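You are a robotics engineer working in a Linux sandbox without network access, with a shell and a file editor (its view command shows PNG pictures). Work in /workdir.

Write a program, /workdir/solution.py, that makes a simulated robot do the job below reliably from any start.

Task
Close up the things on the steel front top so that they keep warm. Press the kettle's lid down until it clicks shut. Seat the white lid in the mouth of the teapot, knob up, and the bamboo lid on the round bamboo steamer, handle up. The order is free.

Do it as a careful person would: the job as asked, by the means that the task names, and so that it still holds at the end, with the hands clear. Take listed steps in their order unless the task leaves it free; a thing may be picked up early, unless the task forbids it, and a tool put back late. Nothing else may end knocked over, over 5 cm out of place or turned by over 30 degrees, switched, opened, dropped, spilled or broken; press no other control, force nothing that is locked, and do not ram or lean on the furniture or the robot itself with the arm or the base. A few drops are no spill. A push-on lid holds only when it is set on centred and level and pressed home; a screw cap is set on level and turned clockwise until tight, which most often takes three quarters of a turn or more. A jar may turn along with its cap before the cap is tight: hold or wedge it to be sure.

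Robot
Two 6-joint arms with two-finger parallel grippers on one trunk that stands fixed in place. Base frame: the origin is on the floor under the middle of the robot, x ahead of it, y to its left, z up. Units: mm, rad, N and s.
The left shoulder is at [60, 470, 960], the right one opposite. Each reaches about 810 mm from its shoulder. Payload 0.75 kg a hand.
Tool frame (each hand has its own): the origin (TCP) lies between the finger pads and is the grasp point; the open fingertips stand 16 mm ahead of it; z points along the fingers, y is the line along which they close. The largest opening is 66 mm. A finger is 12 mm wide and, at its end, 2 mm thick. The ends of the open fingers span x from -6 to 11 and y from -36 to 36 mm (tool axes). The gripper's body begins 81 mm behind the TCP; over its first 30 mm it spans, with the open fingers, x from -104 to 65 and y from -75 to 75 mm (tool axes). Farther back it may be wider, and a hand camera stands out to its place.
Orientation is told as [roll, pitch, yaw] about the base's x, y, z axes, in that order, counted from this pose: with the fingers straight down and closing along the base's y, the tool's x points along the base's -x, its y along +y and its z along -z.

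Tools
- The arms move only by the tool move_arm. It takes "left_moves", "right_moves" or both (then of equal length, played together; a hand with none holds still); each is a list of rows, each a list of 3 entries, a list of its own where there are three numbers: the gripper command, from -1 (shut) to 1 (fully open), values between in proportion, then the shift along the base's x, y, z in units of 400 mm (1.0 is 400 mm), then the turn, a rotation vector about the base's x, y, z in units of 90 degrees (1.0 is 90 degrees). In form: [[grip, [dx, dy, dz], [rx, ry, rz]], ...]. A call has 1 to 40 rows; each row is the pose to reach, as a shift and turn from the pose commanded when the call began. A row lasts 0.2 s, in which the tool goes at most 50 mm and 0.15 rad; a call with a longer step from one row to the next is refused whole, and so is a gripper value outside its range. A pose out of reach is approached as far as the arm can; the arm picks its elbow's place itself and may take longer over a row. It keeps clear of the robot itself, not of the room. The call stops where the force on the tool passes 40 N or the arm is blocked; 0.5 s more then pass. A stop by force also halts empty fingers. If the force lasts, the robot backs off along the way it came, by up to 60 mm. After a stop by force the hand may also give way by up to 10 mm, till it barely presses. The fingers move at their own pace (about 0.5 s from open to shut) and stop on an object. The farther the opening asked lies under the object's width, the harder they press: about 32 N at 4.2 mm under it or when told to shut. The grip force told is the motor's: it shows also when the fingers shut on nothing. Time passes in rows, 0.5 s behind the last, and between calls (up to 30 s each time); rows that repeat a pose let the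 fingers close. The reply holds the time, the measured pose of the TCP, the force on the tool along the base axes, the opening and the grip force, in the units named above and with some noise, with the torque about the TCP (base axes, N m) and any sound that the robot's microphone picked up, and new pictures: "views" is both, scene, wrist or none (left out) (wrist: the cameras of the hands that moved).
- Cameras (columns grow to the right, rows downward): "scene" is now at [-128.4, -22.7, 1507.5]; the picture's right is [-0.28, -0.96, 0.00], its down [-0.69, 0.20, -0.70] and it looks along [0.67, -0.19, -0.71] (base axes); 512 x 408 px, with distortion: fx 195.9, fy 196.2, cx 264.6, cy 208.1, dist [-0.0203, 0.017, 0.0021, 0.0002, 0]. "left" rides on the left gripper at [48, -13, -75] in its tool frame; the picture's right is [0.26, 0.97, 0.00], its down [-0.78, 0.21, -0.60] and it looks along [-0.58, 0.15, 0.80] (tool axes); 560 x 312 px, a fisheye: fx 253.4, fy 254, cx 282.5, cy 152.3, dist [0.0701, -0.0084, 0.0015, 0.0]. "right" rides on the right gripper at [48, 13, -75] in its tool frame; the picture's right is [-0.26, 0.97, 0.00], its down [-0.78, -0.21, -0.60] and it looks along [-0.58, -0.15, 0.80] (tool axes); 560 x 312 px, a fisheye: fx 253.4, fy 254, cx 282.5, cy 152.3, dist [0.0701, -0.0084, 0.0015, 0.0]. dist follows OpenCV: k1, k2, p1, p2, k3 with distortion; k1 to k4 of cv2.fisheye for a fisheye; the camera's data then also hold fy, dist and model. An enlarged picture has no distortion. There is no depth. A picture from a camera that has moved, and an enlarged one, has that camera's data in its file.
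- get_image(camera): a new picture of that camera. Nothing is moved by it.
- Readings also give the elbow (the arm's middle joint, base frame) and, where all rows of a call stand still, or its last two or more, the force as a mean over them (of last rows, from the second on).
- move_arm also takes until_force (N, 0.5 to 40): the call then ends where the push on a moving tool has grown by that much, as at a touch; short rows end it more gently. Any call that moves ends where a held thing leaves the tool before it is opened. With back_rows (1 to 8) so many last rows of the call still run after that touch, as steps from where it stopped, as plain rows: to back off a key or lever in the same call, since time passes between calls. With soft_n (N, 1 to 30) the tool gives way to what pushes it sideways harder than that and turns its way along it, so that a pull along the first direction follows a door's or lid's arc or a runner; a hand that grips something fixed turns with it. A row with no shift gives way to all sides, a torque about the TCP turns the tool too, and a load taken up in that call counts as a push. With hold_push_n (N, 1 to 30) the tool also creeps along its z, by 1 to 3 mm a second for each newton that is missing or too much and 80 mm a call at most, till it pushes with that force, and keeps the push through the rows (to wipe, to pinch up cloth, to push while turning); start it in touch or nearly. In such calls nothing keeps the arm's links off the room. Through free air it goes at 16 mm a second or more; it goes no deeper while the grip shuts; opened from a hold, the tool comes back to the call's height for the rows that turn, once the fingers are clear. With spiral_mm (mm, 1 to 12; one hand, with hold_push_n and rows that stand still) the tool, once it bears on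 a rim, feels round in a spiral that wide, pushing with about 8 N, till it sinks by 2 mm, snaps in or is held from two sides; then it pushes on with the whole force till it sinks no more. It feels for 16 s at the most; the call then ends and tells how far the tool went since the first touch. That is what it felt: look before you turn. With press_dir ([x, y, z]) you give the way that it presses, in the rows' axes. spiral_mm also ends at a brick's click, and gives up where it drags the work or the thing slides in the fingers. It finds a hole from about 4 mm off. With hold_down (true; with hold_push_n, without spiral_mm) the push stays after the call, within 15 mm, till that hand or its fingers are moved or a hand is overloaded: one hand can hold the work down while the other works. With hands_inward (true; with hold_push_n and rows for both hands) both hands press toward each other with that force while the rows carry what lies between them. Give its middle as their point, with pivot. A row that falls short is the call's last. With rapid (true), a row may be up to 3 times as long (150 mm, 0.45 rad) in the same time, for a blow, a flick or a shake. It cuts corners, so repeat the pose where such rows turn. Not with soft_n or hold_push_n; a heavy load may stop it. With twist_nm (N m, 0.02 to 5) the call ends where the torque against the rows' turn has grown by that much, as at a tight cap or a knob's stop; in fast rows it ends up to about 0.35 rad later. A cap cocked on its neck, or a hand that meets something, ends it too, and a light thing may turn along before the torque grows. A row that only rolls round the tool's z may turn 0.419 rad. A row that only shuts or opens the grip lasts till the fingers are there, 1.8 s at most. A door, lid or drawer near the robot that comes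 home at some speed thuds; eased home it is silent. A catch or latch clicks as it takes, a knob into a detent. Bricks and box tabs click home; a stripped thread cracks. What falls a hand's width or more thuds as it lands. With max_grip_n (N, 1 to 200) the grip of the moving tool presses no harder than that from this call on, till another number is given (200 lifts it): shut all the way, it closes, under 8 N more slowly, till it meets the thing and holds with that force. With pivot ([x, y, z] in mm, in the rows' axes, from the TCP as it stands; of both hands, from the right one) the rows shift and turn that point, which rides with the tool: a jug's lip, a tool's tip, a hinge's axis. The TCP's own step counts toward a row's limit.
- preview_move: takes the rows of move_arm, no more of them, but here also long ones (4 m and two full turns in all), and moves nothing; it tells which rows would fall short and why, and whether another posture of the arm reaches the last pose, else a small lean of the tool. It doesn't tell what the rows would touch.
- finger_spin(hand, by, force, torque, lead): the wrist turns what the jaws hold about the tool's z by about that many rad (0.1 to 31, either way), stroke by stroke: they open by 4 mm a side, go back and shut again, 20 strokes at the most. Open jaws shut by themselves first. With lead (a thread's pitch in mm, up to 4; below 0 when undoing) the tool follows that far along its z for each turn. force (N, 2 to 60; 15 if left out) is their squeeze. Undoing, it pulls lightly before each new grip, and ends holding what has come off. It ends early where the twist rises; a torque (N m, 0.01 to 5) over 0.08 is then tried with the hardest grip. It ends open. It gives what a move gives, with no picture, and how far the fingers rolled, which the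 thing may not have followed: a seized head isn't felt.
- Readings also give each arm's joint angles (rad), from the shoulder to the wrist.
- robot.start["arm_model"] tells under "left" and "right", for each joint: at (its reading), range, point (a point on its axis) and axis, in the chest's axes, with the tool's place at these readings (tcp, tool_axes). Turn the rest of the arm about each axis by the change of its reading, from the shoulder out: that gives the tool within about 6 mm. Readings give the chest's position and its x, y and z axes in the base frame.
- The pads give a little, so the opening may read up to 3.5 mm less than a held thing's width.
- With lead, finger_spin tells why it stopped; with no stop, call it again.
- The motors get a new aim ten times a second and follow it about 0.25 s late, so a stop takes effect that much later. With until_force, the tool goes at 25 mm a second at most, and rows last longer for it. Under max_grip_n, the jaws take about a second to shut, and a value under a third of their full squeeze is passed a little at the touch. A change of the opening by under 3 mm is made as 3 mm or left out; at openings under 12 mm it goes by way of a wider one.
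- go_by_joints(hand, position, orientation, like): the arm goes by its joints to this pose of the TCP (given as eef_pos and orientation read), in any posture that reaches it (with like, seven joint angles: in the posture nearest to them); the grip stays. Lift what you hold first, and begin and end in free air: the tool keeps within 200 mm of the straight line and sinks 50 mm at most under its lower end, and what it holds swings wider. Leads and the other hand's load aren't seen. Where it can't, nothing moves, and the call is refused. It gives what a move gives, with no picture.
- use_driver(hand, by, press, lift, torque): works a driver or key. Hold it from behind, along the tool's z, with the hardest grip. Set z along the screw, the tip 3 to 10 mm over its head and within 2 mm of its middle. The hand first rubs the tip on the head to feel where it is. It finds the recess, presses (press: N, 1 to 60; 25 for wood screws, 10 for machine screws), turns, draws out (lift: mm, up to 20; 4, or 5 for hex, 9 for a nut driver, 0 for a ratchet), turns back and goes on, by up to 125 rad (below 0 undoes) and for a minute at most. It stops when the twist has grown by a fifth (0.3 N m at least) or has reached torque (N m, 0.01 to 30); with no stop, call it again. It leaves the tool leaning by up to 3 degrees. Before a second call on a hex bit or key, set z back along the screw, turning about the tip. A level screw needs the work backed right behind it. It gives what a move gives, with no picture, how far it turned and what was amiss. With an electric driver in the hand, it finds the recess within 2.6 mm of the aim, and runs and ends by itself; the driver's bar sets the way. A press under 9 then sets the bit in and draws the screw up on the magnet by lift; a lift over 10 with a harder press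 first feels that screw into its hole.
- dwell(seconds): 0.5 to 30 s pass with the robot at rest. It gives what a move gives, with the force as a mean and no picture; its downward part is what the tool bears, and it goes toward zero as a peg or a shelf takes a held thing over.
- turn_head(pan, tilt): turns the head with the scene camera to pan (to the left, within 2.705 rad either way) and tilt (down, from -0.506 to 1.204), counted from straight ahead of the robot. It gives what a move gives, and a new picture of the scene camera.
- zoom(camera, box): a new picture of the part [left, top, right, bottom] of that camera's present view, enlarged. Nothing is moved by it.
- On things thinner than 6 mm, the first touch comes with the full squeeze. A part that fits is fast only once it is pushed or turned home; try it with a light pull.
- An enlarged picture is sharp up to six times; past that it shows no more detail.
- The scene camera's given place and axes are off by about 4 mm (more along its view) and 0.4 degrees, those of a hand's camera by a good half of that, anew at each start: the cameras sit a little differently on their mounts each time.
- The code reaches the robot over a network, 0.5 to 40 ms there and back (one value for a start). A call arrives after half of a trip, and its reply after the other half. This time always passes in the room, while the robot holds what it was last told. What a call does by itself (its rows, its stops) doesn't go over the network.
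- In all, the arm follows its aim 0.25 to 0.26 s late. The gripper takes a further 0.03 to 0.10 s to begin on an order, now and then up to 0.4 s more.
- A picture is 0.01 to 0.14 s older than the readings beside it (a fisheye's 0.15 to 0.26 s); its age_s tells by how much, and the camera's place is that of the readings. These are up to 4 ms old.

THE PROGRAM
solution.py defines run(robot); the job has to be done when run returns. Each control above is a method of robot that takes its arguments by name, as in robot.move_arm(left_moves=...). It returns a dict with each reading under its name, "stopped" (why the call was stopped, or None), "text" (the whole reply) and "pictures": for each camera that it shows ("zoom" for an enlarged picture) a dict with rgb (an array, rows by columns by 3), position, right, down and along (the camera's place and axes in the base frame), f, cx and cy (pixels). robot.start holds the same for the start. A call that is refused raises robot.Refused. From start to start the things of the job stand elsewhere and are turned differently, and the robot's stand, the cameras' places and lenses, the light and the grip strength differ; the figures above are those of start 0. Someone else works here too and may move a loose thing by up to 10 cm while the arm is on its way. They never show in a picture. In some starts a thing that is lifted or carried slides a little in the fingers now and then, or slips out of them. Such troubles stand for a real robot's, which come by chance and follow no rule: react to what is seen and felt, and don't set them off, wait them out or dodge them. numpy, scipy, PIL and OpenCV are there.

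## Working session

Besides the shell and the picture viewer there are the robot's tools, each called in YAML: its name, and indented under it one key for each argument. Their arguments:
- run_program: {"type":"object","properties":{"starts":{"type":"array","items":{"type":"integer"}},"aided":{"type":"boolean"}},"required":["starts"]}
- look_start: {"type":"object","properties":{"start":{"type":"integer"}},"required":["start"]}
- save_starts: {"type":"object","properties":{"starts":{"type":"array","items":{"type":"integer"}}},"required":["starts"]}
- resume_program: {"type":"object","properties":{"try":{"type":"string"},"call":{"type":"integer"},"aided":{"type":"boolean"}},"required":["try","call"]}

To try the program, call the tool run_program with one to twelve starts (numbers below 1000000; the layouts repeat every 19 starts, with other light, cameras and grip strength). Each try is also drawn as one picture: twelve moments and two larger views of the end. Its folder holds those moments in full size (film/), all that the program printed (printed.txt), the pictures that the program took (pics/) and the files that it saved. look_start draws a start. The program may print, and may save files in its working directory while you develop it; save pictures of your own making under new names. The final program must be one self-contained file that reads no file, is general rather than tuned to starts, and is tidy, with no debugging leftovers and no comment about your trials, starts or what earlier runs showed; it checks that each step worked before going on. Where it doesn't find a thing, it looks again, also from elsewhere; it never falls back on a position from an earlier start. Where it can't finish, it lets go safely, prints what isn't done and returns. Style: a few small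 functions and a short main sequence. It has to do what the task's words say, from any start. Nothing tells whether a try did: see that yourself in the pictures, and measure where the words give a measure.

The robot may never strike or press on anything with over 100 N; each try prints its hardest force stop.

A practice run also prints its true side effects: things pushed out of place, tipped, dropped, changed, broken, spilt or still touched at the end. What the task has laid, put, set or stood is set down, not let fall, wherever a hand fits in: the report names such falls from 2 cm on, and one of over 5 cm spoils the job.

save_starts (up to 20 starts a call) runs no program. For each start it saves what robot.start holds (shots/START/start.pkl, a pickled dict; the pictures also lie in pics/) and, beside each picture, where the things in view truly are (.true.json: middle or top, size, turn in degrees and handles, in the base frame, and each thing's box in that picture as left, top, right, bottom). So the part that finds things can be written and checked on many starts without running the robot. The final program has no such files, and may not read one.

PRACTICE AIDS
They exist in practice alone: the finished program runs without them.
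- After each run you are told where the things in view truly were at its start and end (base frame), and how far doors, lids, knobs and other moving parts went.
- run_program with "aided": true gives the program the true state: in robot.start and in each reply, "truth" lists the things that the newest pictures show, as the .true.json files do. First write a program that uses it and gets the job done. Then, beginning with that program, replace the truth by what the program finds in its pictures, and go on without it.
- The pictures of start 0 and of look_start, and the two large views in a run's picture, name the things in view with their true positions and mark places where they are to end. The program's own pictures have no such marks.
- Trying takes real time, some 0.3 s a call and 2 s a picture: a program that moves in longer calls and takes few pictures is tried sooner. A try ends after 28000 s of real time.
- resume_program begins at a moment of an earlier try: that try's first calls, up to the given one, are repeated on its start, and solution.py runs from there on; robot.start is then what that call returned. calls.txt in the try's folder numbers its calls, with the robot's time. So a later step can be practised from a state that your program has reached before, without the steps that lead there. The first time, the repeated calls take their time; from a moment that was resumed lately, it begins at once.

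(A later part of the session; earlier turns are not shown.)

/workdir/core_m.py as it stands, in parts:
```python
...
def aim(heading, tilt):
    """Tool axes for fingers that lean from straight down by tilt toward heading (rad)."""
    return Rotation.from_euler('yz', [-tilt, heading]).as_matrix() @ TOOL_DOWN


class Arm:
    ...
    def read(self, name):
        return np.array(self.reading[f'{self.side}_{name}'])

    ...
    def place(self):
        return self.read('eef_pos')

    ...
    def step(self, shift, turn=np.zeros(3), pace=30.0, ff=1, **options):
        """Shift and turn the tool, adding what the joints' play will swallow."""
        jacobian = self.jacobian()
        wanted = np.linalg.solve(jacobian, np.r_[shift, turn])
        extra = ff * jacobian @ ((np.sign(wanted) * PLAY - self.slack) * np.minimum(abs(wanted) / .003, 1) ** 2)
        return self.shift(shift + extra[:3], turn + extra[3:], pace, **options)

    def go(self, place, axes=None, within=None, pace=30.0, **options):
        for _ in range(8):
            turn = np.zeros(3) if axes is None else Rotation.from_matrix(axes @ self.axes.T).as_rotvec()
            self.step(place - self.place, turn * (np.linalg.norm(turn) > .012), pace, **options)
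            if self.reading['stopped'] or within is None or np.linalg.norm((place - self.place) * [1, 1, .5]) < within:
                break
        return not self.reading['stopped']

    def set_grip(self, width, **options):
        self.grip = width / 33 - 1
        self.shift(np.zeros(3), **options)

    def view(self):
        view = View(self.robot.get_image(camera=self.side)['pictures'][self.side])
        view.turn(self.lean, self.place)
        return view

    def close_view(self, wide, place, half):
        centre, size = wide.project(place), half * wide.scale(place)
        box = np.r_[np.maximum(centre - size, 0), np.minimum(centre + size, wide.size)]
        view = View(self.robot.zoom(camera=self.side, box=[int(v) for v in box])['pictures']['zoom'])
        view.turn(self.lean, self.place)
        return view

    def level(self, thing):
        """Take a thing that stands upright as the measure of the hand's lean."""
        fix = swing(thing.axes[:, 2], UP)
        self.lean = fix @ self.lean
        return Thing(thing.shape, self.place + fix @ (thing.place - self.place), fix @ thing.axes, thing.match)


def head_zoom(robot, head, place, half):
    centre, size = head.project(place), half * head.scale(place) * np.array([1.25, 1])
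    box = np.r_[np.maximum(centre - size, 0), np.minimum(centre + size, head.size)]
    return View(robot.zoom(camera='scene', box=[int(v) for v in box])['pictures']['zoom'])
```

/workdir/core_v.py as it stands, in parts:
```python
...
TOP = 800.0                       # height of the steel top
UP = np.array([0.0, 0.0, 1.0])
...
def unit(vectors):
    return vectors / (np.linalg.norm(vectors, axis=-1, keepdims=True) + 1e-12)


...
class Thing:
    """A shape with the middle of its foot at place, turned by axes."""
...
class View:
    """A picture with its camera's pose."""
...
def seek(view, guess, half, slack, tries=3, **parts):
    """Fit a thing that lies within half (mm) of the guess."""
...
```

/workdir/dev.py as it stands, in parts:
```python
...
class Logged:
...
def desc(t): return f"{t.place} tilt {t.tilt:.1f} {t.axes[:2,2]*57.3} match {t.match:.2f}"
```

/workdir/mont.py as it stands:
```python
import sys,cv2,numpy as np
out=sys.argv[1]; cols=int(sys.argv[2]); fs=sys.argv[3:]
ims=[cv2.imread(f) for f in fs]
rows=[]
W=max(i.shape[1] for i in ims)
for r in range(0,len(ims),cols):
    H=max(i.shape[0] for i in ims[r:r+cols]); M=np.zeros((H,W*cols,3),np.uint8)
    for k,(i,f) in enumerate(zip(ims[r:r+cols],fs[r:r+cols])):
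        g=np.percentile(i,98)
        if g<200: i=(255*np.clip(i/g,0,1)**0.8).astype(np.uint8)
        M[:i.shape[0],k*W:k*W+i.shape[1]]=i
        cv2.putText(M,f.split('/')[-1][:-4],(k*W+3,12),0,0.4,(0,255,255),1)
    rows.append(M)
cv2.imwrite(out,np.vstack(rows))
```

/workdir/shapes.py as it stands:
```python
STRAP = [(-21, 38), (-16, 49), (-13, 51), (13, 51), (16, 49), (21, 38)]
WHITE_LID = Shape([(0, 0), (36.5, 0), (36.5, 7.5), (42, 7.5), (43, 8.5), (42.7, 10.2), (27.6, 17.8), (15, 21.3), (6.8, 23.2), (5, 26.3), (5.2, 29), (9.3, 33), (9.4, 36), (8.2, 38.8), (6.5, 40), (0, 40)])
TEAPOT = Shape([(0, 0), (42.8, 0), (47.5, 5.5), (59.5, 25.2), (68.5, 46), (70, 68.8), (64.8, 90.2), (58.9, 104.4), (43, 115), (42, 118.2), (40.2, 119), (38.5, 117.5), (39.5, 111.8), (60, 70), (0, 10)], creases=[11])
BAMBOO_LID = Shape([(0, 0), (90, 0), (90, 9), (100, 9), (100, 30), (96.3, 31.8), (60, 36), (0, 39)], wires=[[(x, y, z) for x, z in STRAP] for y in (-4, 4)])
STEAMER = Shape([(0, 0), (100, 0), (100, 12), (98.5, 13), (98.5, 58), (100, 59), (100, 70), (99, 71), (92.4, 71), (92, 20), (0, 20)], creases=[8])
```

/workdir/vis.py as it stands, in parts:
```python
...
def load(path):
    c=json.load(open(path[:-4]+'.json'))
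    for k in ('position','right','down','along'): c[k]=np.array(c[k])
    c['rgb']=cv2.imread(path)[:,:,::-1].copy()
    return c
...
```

```bash
cd /workdir && head -32 runs/008_start3/moves.txt | cut -c1-420; head -24 runs/008_start1/moves.txt | cut -c1-330; cd runs/008_start3; python3 ../../mont.py ../../m.png 3 c0[01]*.png c020.png
```

```text
1 move_arm left n18 g-1.00 d[ 227.9 -458.7 10.4] w[ 1.8 -36.6 0.2] -> [463.0, 215.3, 1185.3] [ 2.2 -35. -1. ] F[-11.9, 10.7, -13.6] w0.0/15.0
2 move_arm left n4 g-1.00 d[ 65.7 5.1 -96.1] w[-1.4 0.3 -0.2] -> [527.9, 217.3, 1097.6] [ 0.1 -35.2 0. ] F[2.1, -2.1, 6.6] w0.0/15.1
3 zoom {'camera': 'scene', 'box': [87, 147, 238, 268]} kettle lid:[561.0, 257.0, 1056.0]/81.8 teapot lid:[437.0, 65.0, 820.0]/0 teapot:[590.0, 94.0, 859.0]/0 steamer lid:[541.0, -428.0, 826.0]/0 bamboo steamer:[509.0, -163.0, 836.0]/0
4 get_image {'camera': 'left'} kettle lid:[561.0, 257.0, 1056.0]/81.8 teapot lid:[437.0, 65.0, 820.0]/0 teapot:[590.0, 94.0, 859.0]/0 steamer lid:[541.0, -428.0, 826.0]/0 bamboo steamer:[509.0, -163.0, 836.0]/0
5 move_arm left n3 g-1.00 d[-5.2 18.8 16.4] w[-1.3 -1.8 0. ] -> [528.6, 233.8, 1090.9] [ 0. -35.2 0.3] F[17.2, -12.9, 6.9] w0.0/15.2
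   # force [ 17.2 -12.9   6.9]
6 move_arm left n2 g-1.00 d[-1.7 20.2 4.2] w[0. 0. 0.] -> [527.3, 254.0, 1095.3] [ -0.6 -35.3 0.7] F[16.9, -11.3, 6.8] w0.0/15.2
   # force [ 16.9 -11.3   6.8]
7 zoom {'camera': 'scene', 'box': [87, 147, 238, 268]} kettle lid:[561.0, 259.0, 1056.0]/79.8 teapot lid:[437.0, 65.0, 820.0]/0 teapot:[590.0, 94.0, 859.0]/0 steamer lid:[541.0, -428.0, 826.0]/0 bamboo steamer:[509.0, -163.0, 836.0]/0
8 move_arm left n2 g-1.00 d[-0.4 20.6 -4.4] w[0. 0. 0.] -> [527.3, 275.1, 1092.7] [ -0.7 -35.3 0.8] F[15.4, -10.0, 5.9] w0.0/15.0 ['heard: click']
   # force [ 15.4 -10.    5.9]
9 move_arm left n2 g-1.00 d[ -0.4 18.2 -11.3] w[ 0.6 0.3 -0.4] -> [526.6, 293.4, 1080.1] [ -0.3 -35.1 0.2] F[15.6, -9.0, 5.6] w0.0/15.1
   # force [15.6 -9.   5.6]
10 zoom {'camera': 'scene', 'box': [87, 147, 238, 268]} kettle lid:[561.0, 307.0, 999.0]/-0.0 teapot lid:[437.0, 65.0, 820.0]/0 teapot:[590.0, 94.0, 859.0]/0 steamer lid:[541.0, -428.0, 826.0]/0 bamboo steamer:[509.0, -163.0, 836.0]/0
11 move_arm left n2 g-1.00 d[ 0.3 15.5 -12.7] w[0. 0. 0.] -> [525.8, 311.0, 1068.1] [ -0.5 -35. 0.3] F[16.1, -8.5, 4.7] w0.0/15.4
   # force [16.1 -8.5  4.7]
12 move_arm left n2 g-1.00 d[ 1.1 9.4 -18.2] w[0. 0. 0.] -> [526.6, 319.0, 1051.7] [ -0.6 -35. 0.3] F[16.4, -8.3, 4.7] w0.0/15.0
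   # force [16.4 -8.3  4.7]
13 zoom {'camera': 'scene', 'box': [87, 147, 238, 268]} kettle lid:[561.0, 307.0, 999.0]/-0.0 teapot lid:[437.0, 65.0, 820.0]/0 teapot:[590.0, 94.0, 859.0]/0 steamer lid:[541.0, -428.0, 826.0]/0 bamboo steamer:[509.0, -163.0, 836.0]/0
14 get_image {'camera': 'left'} kettle lid:[561.0, 307.0, 999.0]/-0.0 teapot lid:[437.0, 65.0, 820.0]/0 teapot:[590.0, 94.0, 859.0]/0 steamer lid:[541.0, -428.0, 826.0]/0 bamboo steamer:[509.0, -163.0, 836.0]/0
15 move_arm left n18 g-1.00 d[ 3.2 -1.4 -68.6] w[0.8 2. 0. ] -> [527.2, 322.4, 1021.1] [ -0.5 -37. -0.2] F[-4.7, 0.9, -2.1] w0.0/15.5 {'until_force': 20} stopped in row 18 (left hand): the force on the tool changed by as much as was asked; the commanded pose now lies on the row's line, as far along as the tool got ["stopped in row 18 (left hand): the force on the tool changed by as much as was asked; the commanded po
   # time_s: 15.7
left_eef_pos: [527.2, 322.4, 1021.1]
left_orientation: [-0.008, -0.646, -0.003]
left_contact_force: [-4.7, 0.9, -2.1]
left_wrist_torque: [-0.03, -0.32, -0.11]
left_grip_width: 0.0
left_gripper_force: 15.5
left_joint angles: [0.396, 0.087, 0.0, 1.73, -0.333, 0.744, 0.567]
left_elbow: [138.9, 436.9, 1254.0]
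right_eef_pos: [300.6, -470.2, 1158.4]
right_orientation: [-0.002, 0.009, -0.004]
1 move_arm left n18 g-1.00 d[ 231. -461.5 11. ] w[ 1.9 -36.6 0.2] -> [463.8, 216.4, 1184.1] [ 2. -34.7 -0.7] F[-12.6, 12.1, -11.7] w0.0/16.3
2 move_arm left n4 g-1.00 d[ 64.8 4. -94.9] w[-1.3 0.1 -0.4] -> [526.5, 217.7, 1095.8] [ 0.3 -35.7 0. ] F[1.8, -2.6, 6.9] w0.0/16.2
3 zoom {'camera': 'scene', 'box': [93, 139, 211, 234]} kettle lid:[561.0, 257.0, 1056.0]/81.8 teapot lid:[445.0, 73.0, 820.0]/0 teapot:[590.0, 94.0, 859.0]/0 steamer lid:[500.0, -401.0, 826.0]/0 bamboo steamer:[510.0, -140.0, 836.0]/0
4 get_image {'camera': 'left'} kettle lid:[561.0, 257.0, 1056.0]/81.8 teapot lid:[445.0, 73.0, 820.0]/0 teapot:[590.0, 94.0, 859.0]/0 steamer lid:[500.0, -401.0, 826.0]/0 bamboo steamer:[510.0, -140.0, 836.0]/0
5 move_arm left n3 g-1.00 d[-3.8 18.4 18.1] w[-1.5 -1.1 -0.2] -> [528.4, 232.3, 1092.6] [ -0.4 -34.7 0. ] F[16.8, -13.0, 6.5] w0.0/16.7
   # force [ 16.8 -13.    6.5]
6 move_arm left n2 g-1.00 d[-1.5 21.7 2.5] w[0. 0. 0.] -> [526.9, 254.1, 1095.9] [ -0.6 -34.6 0.1] F[18.4, -11.3, 7.8] w0.0/16.4
   # force [ 18.4 -11.3   7.8]
7 zoom {'camera': 'scene', 'box': [93, 139, 211, 234]} kettle lid:[561.0, 261.0, 1056.0]/77.8 teapot lid:[445.0, 73.0, 820.0]/0 teapot:[590.0, 94.0, 859.0]/0 steamer lid:[500.0, -401.0, 826.0]/0 bamboo steamer:[510.0, -140.0, 836.0]/0
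8 move_arm left n2 g-1.00 d[ 0. 20.5 -5. ] w[0. 0. 0.] -> [527.1, 275.5, 1092.5] [ -0.6 -34.7 0.1] F[17.5, -11.6, 7.0] w0.0/16.4 ['heard: click']
   # force [ 17.5 -11.6   7. ]
9 move_arm left n2 g-1.00 d[ -0.2 17.8 -11.1] w[0. 0. 0.] -> [526.5, 293.5, 1081.9] [ -0.8 -34.6 0.2] F[17.3, -10.0, 6.1] w0.0/16.6
   # force [ 17.3 -10.    6.1]
10 zoom {'camera': 'scene', 'box': [93, 139, 211, 234]} kettle lid:[561.0, 307.0, 999.0]/-0.0 teapot lid:[445.0, 73.0, 820.0]/0 teapot:[590.0, 94.0, 859.0]/0 steamer lid:[500.0, -401.0, 826.0]/0 bamboo steamer:[510.0, -140.0, 836.0]/0
11 move_arm left n2 g-1.00 d[ 0.4 15.4 -14.5] w[ 0.7 -0.4 0.2] -> [526.0, 309.1, 1067.8] [ -0.3 -35. 0.3] F[17.1, -9.2, 6.0] w0.0/16.4
   # force [17.1 -9.2  6. ]
12 move_arm left n2 g-1.00 d[ 0.9 11.3 -17.9] w[0. 0. 0.] -> [526.9, 320.9, 1050.0] [ -0.2 -35.1 0.3] F[16.6, -8.1, 4.5] w0.0/16.3
   # force [16.6 -8.1  4.5]
13 zoom {'camera': 'scene', 'box': [93, 139, 211, 234]} kettle lid:[561.0, 307.0, 999.0]/-0.0 teapot lid:[445.0, 73.0, 820.0]/0 teapot:[590.0, 94.0, 859.0]/0 steamer lid:[500.0, -401.0, 826.0]/0 bamboo steamer:[510.0, -140.0, 836.0]/0
14 get_image {'camera': 'left'} kettle lid:[561.0, 307.0, 999.0]/-0.0 teapot lid:[445.0, 73.0, 820.0]/0 teapot:[590.0, 94.0, 859.0]/0 steamer lid:[500.0, -401.0, 826.0]/0 bamboo steamer:[510.0, -140.0, 836.0]/0
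15 move_arm left n18 g-1.00 d[ 3.2 -1.3 -68.5] w[0.8 2. 0. ] -> [527.6, 322.7, 1023.3] [ -0.5 -37.2 0.2] F[-7.9, 4.4, -4.7] w0.0/16.6 {'until_force': 20} stopped in row 17 (left hand): the force on the tool changed by as much as was asked; the commanded pose now lies on the row's line, as far along as the tool got ["stopped in r
   # time_s: 15.4
left_eef_pos: [527.6, 322.7, 1023.3]
left_orientation: [-0.008, -0.649, 0.004]
```

View /workdir/m.png

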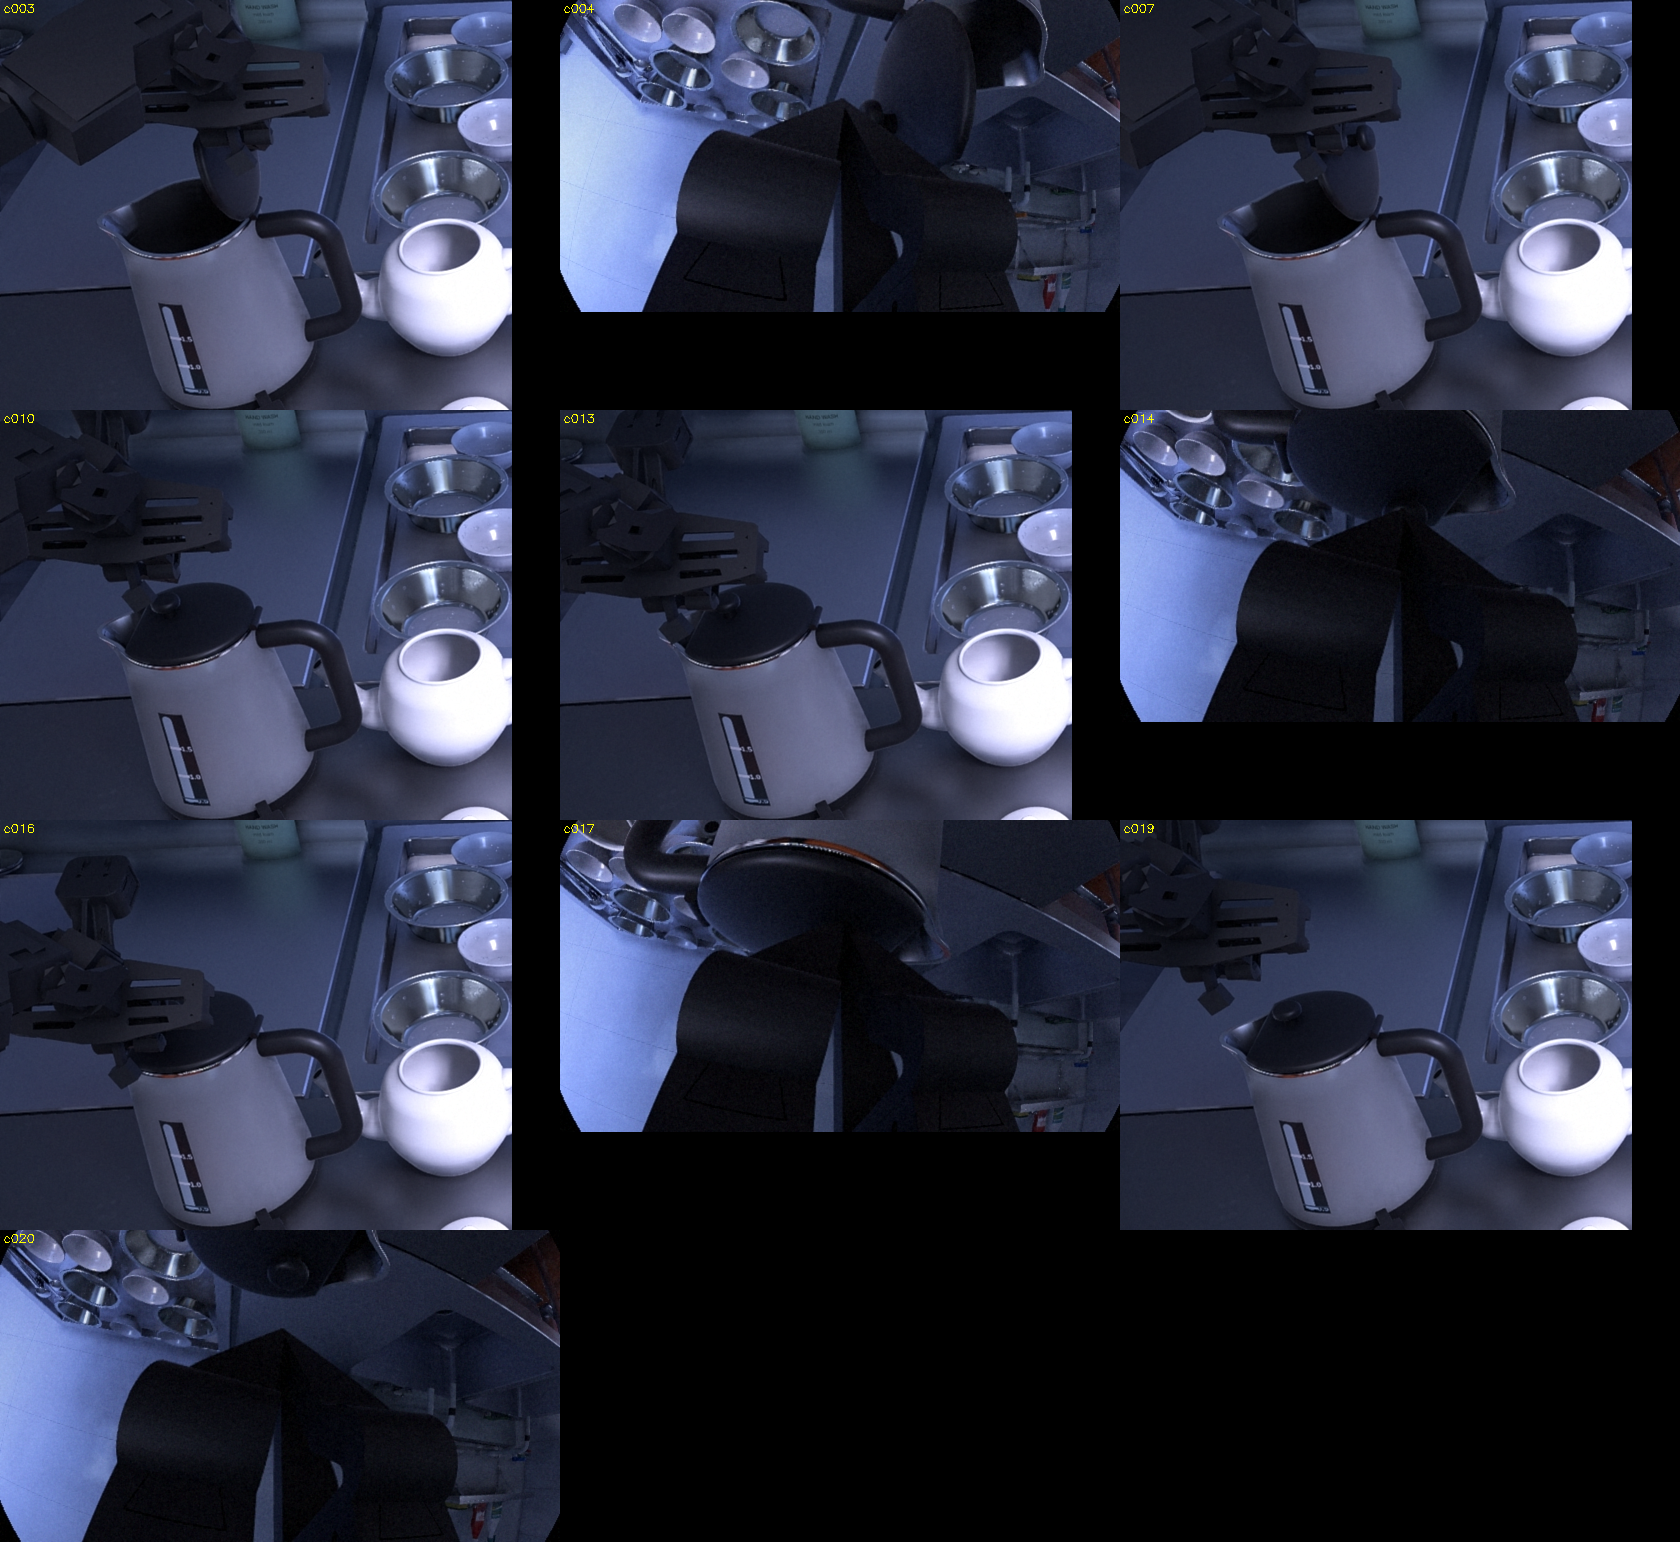

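```bash
cd /workdir && cat > tab2.py <<'E'
import json,pickle,glob,numpy as np
for s in range(19):
    T={}
    for f in glob.glob(f'shots/{s}/pics/*.true.json'):
        for t in json.load(open(f))['things']: T[t['name']]=t
    st=pickle.load(open(f'shots/{s}/start.pkl','rb'))
    g=lambda n:np.array(T[n]['centre'][:2]).astype(int) if n in T else None
    print(s,'hinge',np.array(T['kettle lid']['pivot'][:2]).astype(int) if 'kettle lid' in T else None,'pot',g('teapot'),'wl',g('teapot lid'),'st',g('bamboo steamer'),'bl',g('steamer lid'),int((T['steamer lid']['yaw']+90)%180-90) if 'steamer lid' in T else None,'L',np.array(st['left_eef_pos']).astype(int),'R',np.array(st['right_eef_pos']).astype(int),st['head pan, tilt'],np.array(st['pictures']['scene']['position']).astype(int),int(st['pictures']['scene']['f']))
E
python3 tab2.py; python3 mont.py m.png 3 shots/{2,4,5,8,11,13}/pics/000_scene.png
```

```text
0 hinge [460 198] pot [490  44] wl [334  -1] st [ 410 -190] bl [ 393 -451] -33 L [ 252  659 1175] R [ 300 -469 1158] [-0.281, 0.794] [-128  -22 1507] 195
1 hinge [560 248] pot [590  94] wl [445  73] st [ 510 -140] bl [ 500 -401] 39 L [ 233  677 1176] R [ 300 -470 1158] [-0.234, 0.796] [-127  -18 1507] 212
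2 hinge [510 248] pot [540  94] wl [420 150] st [ 460 -140] bl [ 427 -399] 85 L [ 225  683 1173] R [ 300 -470 1158] [-0.129, 0.782] [-125  -10 1508] 253
3 hinge [560 248] pot [590  94] wl [437  65] st [ 509 -163] bl [ 541 -428] -14 L [ 237  674 1177] R [ 300 -470 1158] [-0.087, 0.67] [-120   -7 1517] 270
4 hinge [510 248] pot [540  93] wl [404  66] st [ 529 -188] bl [ 422 -459] 1 L [ 237  673 1173] R [ 268 -110 1182] [-0.134, 0.819] [-127  -10 1505] 245
5 hinge [510 198] pot [540  44] wl [389  -9] st [ 460 -190] bl [ 459 -414] 6 L [ 251  661 1174] R [ 300 -470 1158] [-0.187, 0.679] [-121  -16 1517] 231
6 hinge [560 298] pot [590 144] wl [452  95] st [510 -90] bl [ 495 -344] 19 L [ 214  691 1175] R [ 300 -469 1158] [-0.009, 0.869] [-129    0 1501] 242
7 hinge [510 248] pot [540  94] wl [412  66] st [ 460 -140] bl [ 475 -449] 21 L [ 234  675 1177] R [ 300 -470 1158] [-0.173, 0.843] [-128  -13 1503] 255
8 hinge [460 298] pot [490 144] wl [331  98] st [410 -90] bl [ 416 -394] 52 L [ 309  281 1183] R [ 300 -470 1158] [-0.11, 0.923] [-132   -8 1497] 264
9 hinge [460 298] pot [490 144] wl [337 148] st [410 -90] bl [ 437 -321] 83 L [ 276  221 1183] R [ 300 -469 1158] [0.072, 0.846] [-128    5 1503] 241
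10 hinge [560 198] pot [590  44] wl [470 100] st [ 510 -190] bl [ 494 -458] 67 L [ 248  663 1177] R [ 300 -470 1158] [-0.183, 0.71] [-122  -15 1514] 249
11 hinge [510 248] pot [540  94] wl [395  70] st [ 460 -140] bl [ 423 -398] -84 L [ 300  188 1182] R [ 300 -470 1158] [-0.124, 0.855] [-128   -9 1502] 197
12 hinge [510 248] pot [540  94] wl [420 150] st [ 444 -179] bl [ 500 -415] -86 L [ 230  680 1175] R [ 300 -470 1158] [-0.044, 0.897] [-130   -3 1499] 243
13 hinge [510 298] pot [540 144] wl [420 200] st [ 427 -112] bl [ 452 -380] 22 L [ 207  696 1175] R [ 300 -469 1158] [-0.03, 0.89] [-130   -2 1499] 237
14 hinge [460 298] pot [490 144] wl [355 156] st [ 396 -136] bl [ 445 -369] -10 L [ 278  220 1183] R [ 300 -469 1158] [-0.094, 0.812] [-126   -7 1506] 268
15 hinge [460 298] pot [490 144] wl [351 110] st [410 -90] bl [ 439 -340] -88 L [ 204  698 1176] R [ 300 -470 1158] [-0.017, 0.716] [-121   -1 1514] 223
16 hinge [510 248] pot [540  94] wl [400  98] st [ 460 -140] bl [ 497 -445] 2 L [ 306  180 1182] R [ 300 -470 1157] [-0.164, 0.639] [-120  -14 1520] 196
17 hinge [510 248] pot [540  94] wl [420 150] st [ 460 -140] bl [ 437 -385] -14 L [ 302  186 1182] R [ 300 -469 1158] [-0.103, 0.752] [-123   -8 1511] 253
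18 hinge [460 298] pot [490 144] wl [349 132] st [410 -90] bl [ 452 -348] -88 L [ 203  698 1176] R [ 300 -469 1158] [-0.131, 0.7] [-121  -11 1515] 233
```

View /workdir/m.png

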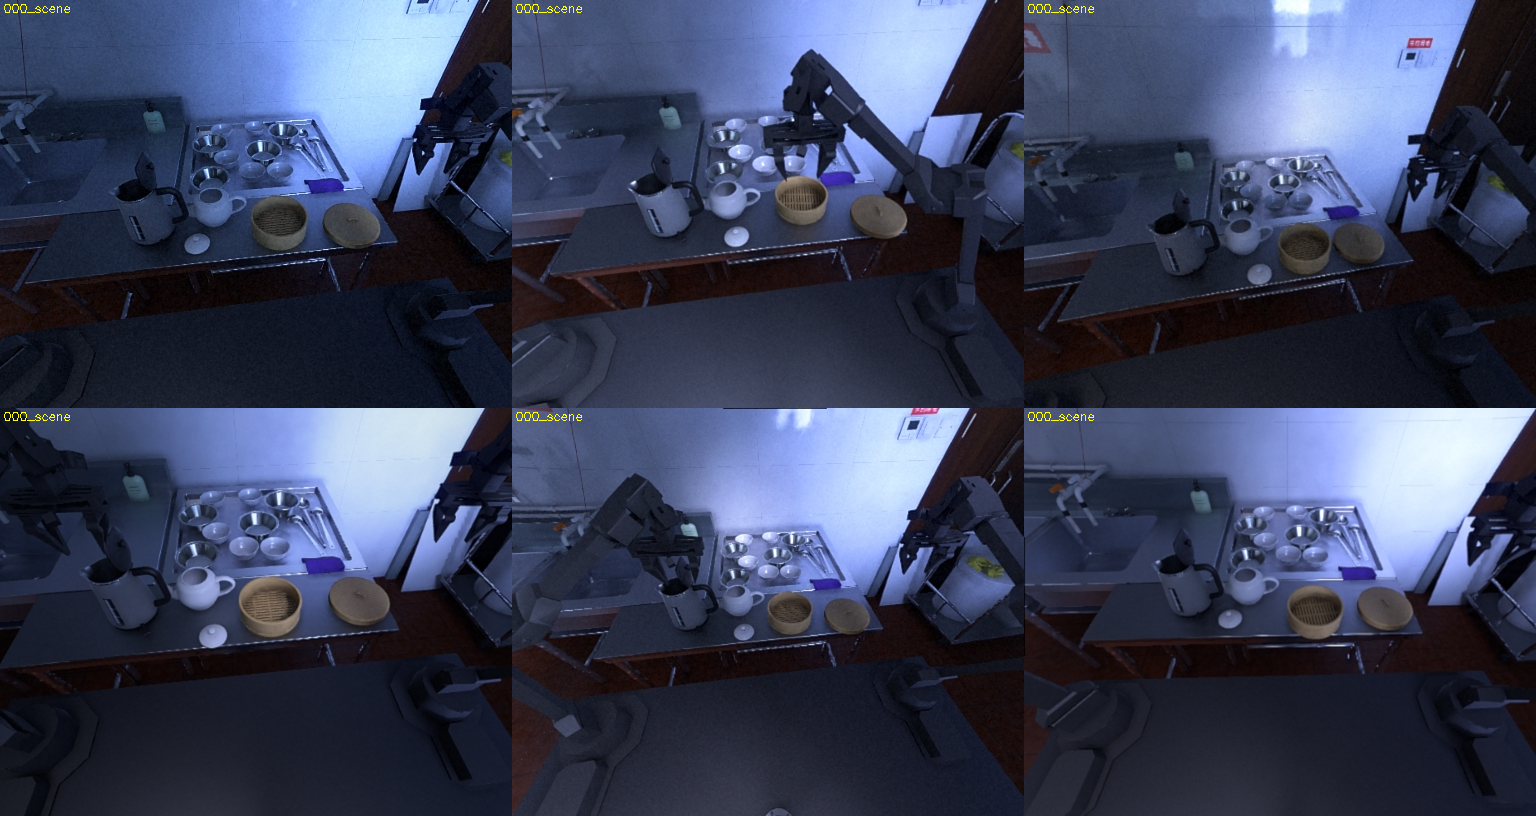

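```bash
cd /workdir && cat > e6.py <<'E'
def run(robot):
    robot=Logged(robot); T=robot.truth; N=robot.note
    head=View(robot.start['pictures']['scene']); L,R=Arm(robot,'left'),Arm(robot,'right')
    foot=lambda n:np.r_[T[n]['centre'][:2],TOP]-[0,4*(n=='teapot'),0]
    sh=lambda arm:np.array([60,470 if arm is L else -470,960.])
    def look(arm,th,half=20):
        t=seek(arm.view(),th,half,(10,10,8,4)); N('look',desc(t)); t=arm.level(t); N('  ->',desc(t),'lean',np.degrees(Rotation.from_matrix(arm.lean).as_rotvec())); return t
    def pick(arm,th,h,heading,tilt,open_):
        ax=aim(heading,tilt); fw=np.array([np.cos(heading),np.sin(heading),0])
        arm.grip=1
        arm.go(th.place+UP*(h+180)-fw*60,ax)
        arm.go(th.place+UP*(h+45)-fw*60,ax,5); th=look(arm,th)
        arm.grip=open_/33-1
        arm.go(th.place+UP*(h+22)-fw*20,ax,3); th=look(arm,th,10)
        arm.go(th.place+UP*(h+10),ax,2,pace=8); 
        arm.go(th.place+UP*h,ax,1.2,pace=4)
        arm.set_grip(0); N('grip',arm.read('grip_width'),arm.read('gripper_force'))
        t=seek(arm.view(),th,8,(5,5,5,5)); N('held',desc(t),t.place-arm.place)
        arm.go(arm.place+UP*40,ax,pace=8)
        return ax
    def watch(arm,target,dist):
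        d=target-sh(arm); ax=aim(np.arctan2(d[1],d[0]),np.radians(42))
        sight=ax@unit(np.array([-48,13 if arm is L else -13,75.]))
        arm.grip=1; arm.go(target-sight*dist+UP*100,ax); arm.go(target-sight*dist,ax,5)
        return arm.view()
    def seat(arm,other,lid,ves,ax,h,rim,sink,dist,half):
        V=foot(ves); tgt=V+UP*rim
        wide=watch(other,tgt,dist); other.close_view(wide,tgt-UP*30,half*1.3)
        arm.go(np.r_[arm.place[:2],TOP+rim+h+40],ax,pace=15)
        arm.go(tgt+UP*(h+25),ax,3,pace=15)
        other.view()
        for gap in (20,12,6):
            other.close_view(wide,tgt,half); c=np.array(T[lid]['centre']); d=np.r_[V[:2]-c[:2],TOP+rim+gap-T[lid]['foot_top_z'][0]]; N('gap',gap,d,T[lid])
            arm.go(arm.place+d,ax,1.2,pace=5)
        other.close_view(wide,tgt,half); head_zoom(robot,head,tgt,half*1.3); N(T[lid])
        for k in range(4):
            arm.step(-UP*5,pace=2,until_force=8); other.close_view(wide,tgt,half); N(T[lid])
            if arm.reading['stopped']: break
        arm.set_grip(40); other.close_view(wide,tgt,half); N(T[lid])
        arm.go(arm.place+UP*30-ax[:,2]*30,ax,pace=10); other.close_view(wide,tgt,half); N(T[lid])
        arm.go(arm.place+UP*60-ax[:,2]*60,ax); head_zoom(robot,head,tgt,half*1.3)
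    H=np.array(T['kettle lid']['pivot'])
    def arc(deg,r=85,off=0): 
        a=np.radians(deg); return H+np.array([-28,r*np.cos(a)-off*np.sin(a),r*np.sin(a)+off*np.cos(a)])
    ax=aim(0,np.radians(35)); tip=ax@[5,0,16]
    L.grip=-1
    L.go(arc(110)-tip+[-60,0,90],ax); L.go(arc(110)-tip,ax,4); L.go(arc(50)-tip+UP*15,ax,pace=8); L.go(L.place+[-150,0,20],ax)
    ax=pick(L,Thing(WHITE_LID,foot('teapot lid')),42,np.radians(-15),np.radians(45),45)
    seat(L,R,'teapot lid','teapot',ax,42,119,7.5,170,65)
    L.go(np.array([300,300,1100.]),ax); R.go(np.array([350,-350,1100.]),aim(0,.3))
    yaw=np.radians((T['steamer lid']['yaw']+90)%180-90)
    pick(R,Thing(BAMBOO_LID,foot('steamer lid')),60,yaw,np.radians(20),36)
    seat(R,L,'steamer lid','bamboo steamer',aim(np.radians(20),np.radians(20)),60,71,9,290,120)
E
cat core_v.py shapes.py core_m.py dev.py e6.py > solution.py
```

```text
(no output)
```

run_program:
  starts: [2]
  aided: true

```text
start 2: the program ran to its end; ended at 108 s after 100 calls; force stops 1, the hardest at 40 N; side effects: teapot lid was dropped, not set down; teapot lid was not pressed home; picture: runs/009_start2/film.png
truly, at the start (base frame, mm): kettle lid middle [511.0, 257.0, 1056.0], turned to 81.8 degrees (shut 0.0, open 82.0); teapot lid middle [420.0, 150.0, 820.0], turned -90.0 degrees; teapot middle [540.0, 94.0, 859.0], turned -90.0 degrees; steamer lid middle [427.0, -399.0, 826.0], turned 85.0 degrees; bamboo steamer middle [460.0, -140.0, 836.0], turned -90.0 degrees
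truly, at the end (base frame, mm): kettle lid middle [511.0, 307.0, 999.0], turned to -0.0 degrees (shut 0.0, open 82.0); teapot lid middle [427.0, 145.0, 820.0], turned -84.0 degrees; teapot middle [540.0, 94.0, 859.0], turned -90.0 degrees; steamer lid middle [461.0, -139.0, 889.0], turned 18.0 degrees; bamboo steamer middle [460.0, -140.0, 836.0], turned -90.0 degrees; kettle switch middle [413.0, 255.0, 822.0], turned to 0.0 degrees (shut 0.0, open 14.0); kettle middle [510.0, 279.0, 898.0], turned -90.0 degrees
truly, parts that move: kettle lid turns from 0 (shut) to 82 (open) degrees: 81.8 at the start, -0 to 81.8 on the way, -0 at the end; kettle switch turns from 0 (shut) to 14 (open) degrees: 0 at the start, 0 to 0 on the way, 0 at the end
oot_top_z': [800.0, 840.0], 'handles': [[427.0, 145.0, 836.0]]}
54 {'name': 'teapot lid', 'centre': [427.0, 145.0, 820.0], 'size': [86.0, 86.0, 40.0], 'yaw': -84.0, 'tilt': 0, 'foot_top_z': [800.0, 840.0], 'handles': [[427.0, 145.0, 836.0]]}
56 {'name': 'teapot lid', 'centre': [427.0, 145.0, 820.0], 'size': [86.0, 86.0, 40.0], 'yaw': -84.0, 'tilt': 0, 'foot_top_z': [800.0, 840.0], 'handles': [[427.0, 145.0, 836.0]]}
58 {'name': 'teapot lid', 'centre': [427.0, 145.0, 820.0], 'size': [86.0, 86.0, 40.0], 'yaw': -84.0, 'tilt': 0, 'foot_top_z': [800.0, 840.0], 'handles': [[427.0, 145.0, 836.0]]}
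60 {'name': 'teapot lid', 'centre': [427.0, 145.0, 820.0], 'size': [86.0, 86.0, 40.0], 'yaw': -84.0, 'tilt': 0, 'foot_top_z': [800.0, 840.0], 'handles': [[427.0, 145.0, 836.0]]}
67 look [ 432.9 -412.4  796.9] tilt 1.6 [1.5 0.4] match 0.53
67   -> [ 435.8 -411.7  797.5] tilt 0.0 [0. 0.] match 0.53 lean [ 0.4 -1.5  0. ]
69 look [ 432.3 -394.2  796.8] tilt 3.5 [-3.5  0.3] match 0.62
69   -> [ 427.5 -393.7  797.3] tilt 0.0 [-0.  0.] match 0.62 lean [ 0.7  1.9 -0. ]
73 grip 7.7 21.8
74 held [ 423.9 -386.6  801.1] tilt 4.0 [-2.3  3.2] match 0.37 [ -5.2   6.7 -56.7]
84 gap 20 [ 3.  6. -2.] {'name': 'steamer lid', 'centre': [457.0, -146.0, 922.0], 'size': [200.0, 200.0, 51.0], 'yaw': 18.0, 'tilt': 2, 'foot_top_z': [893.0, 952.0], 'handles': [[456.0, -146.0, 946.0]]}
86 gap 12 [ 1.  1. -8.] {'name': 'steamer lid', 'centre': [459.0, -141.0, 920.0], 'size': [200.0, 200.0, 51.0], 'yaw': 17.0, 'tilt': 1, 'foot_top_z': [891.0, 949.0], 'handles': [[459.0, -141.0, 944.0]]}
88 gap 6 [ 0. -1. -5.] {'name': 'steamer lid', 'centre': [460.0, -139.0, 912.0], 'size': [200.0, 200.0, 51.0], 'yaw': 18.0, 'tilt': 2, 'foot_top_z': [882.0, 941.0], 'handles': [[460.0, -139.0, 936.0]]}
92 {'name': 'steamer lid', 'centre': [461.0, -141.0, 908.0], 'size': [200.0, 200.0, 51.0], 'yaw': 17.0, 'tilt': 1, 'foot_top_z': [879.0, 936.0], 'handles': [[461.0, -140.0, 932.0]]}
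94 {'name': 'steamer lid', 'centre': [463.0, -140.0, 909.0], 'size': [200.0, 200.0, 51.0], 'yaw': 17.0, 'tilt': 1, 'foot_top_z': [880.0, 938.0], 'handles': [[462.0, -140.0, 933.0]]}
96 {'name': 'steamer lid', 'centre': [461.0, -139.0, 889.0], 'size': [200.0, 200.0, 51.0], 'yaw': 18.0, 'tilt': 0, 'foot_top_z': [863.0, 915.0], 'handles': [[461.0, -139.0, 913.0]]}
98 {'name': 'steamer lid', 'centre': [461.0, -139.0, 889.0], 'size': [200.0, 200.0, 51.0], 'yaw': 18.0, 'tilt': 0, 'foot_top_z': [863.0, 915.0], 'handles': [[461.0, -139.0, 913.0]]}
```

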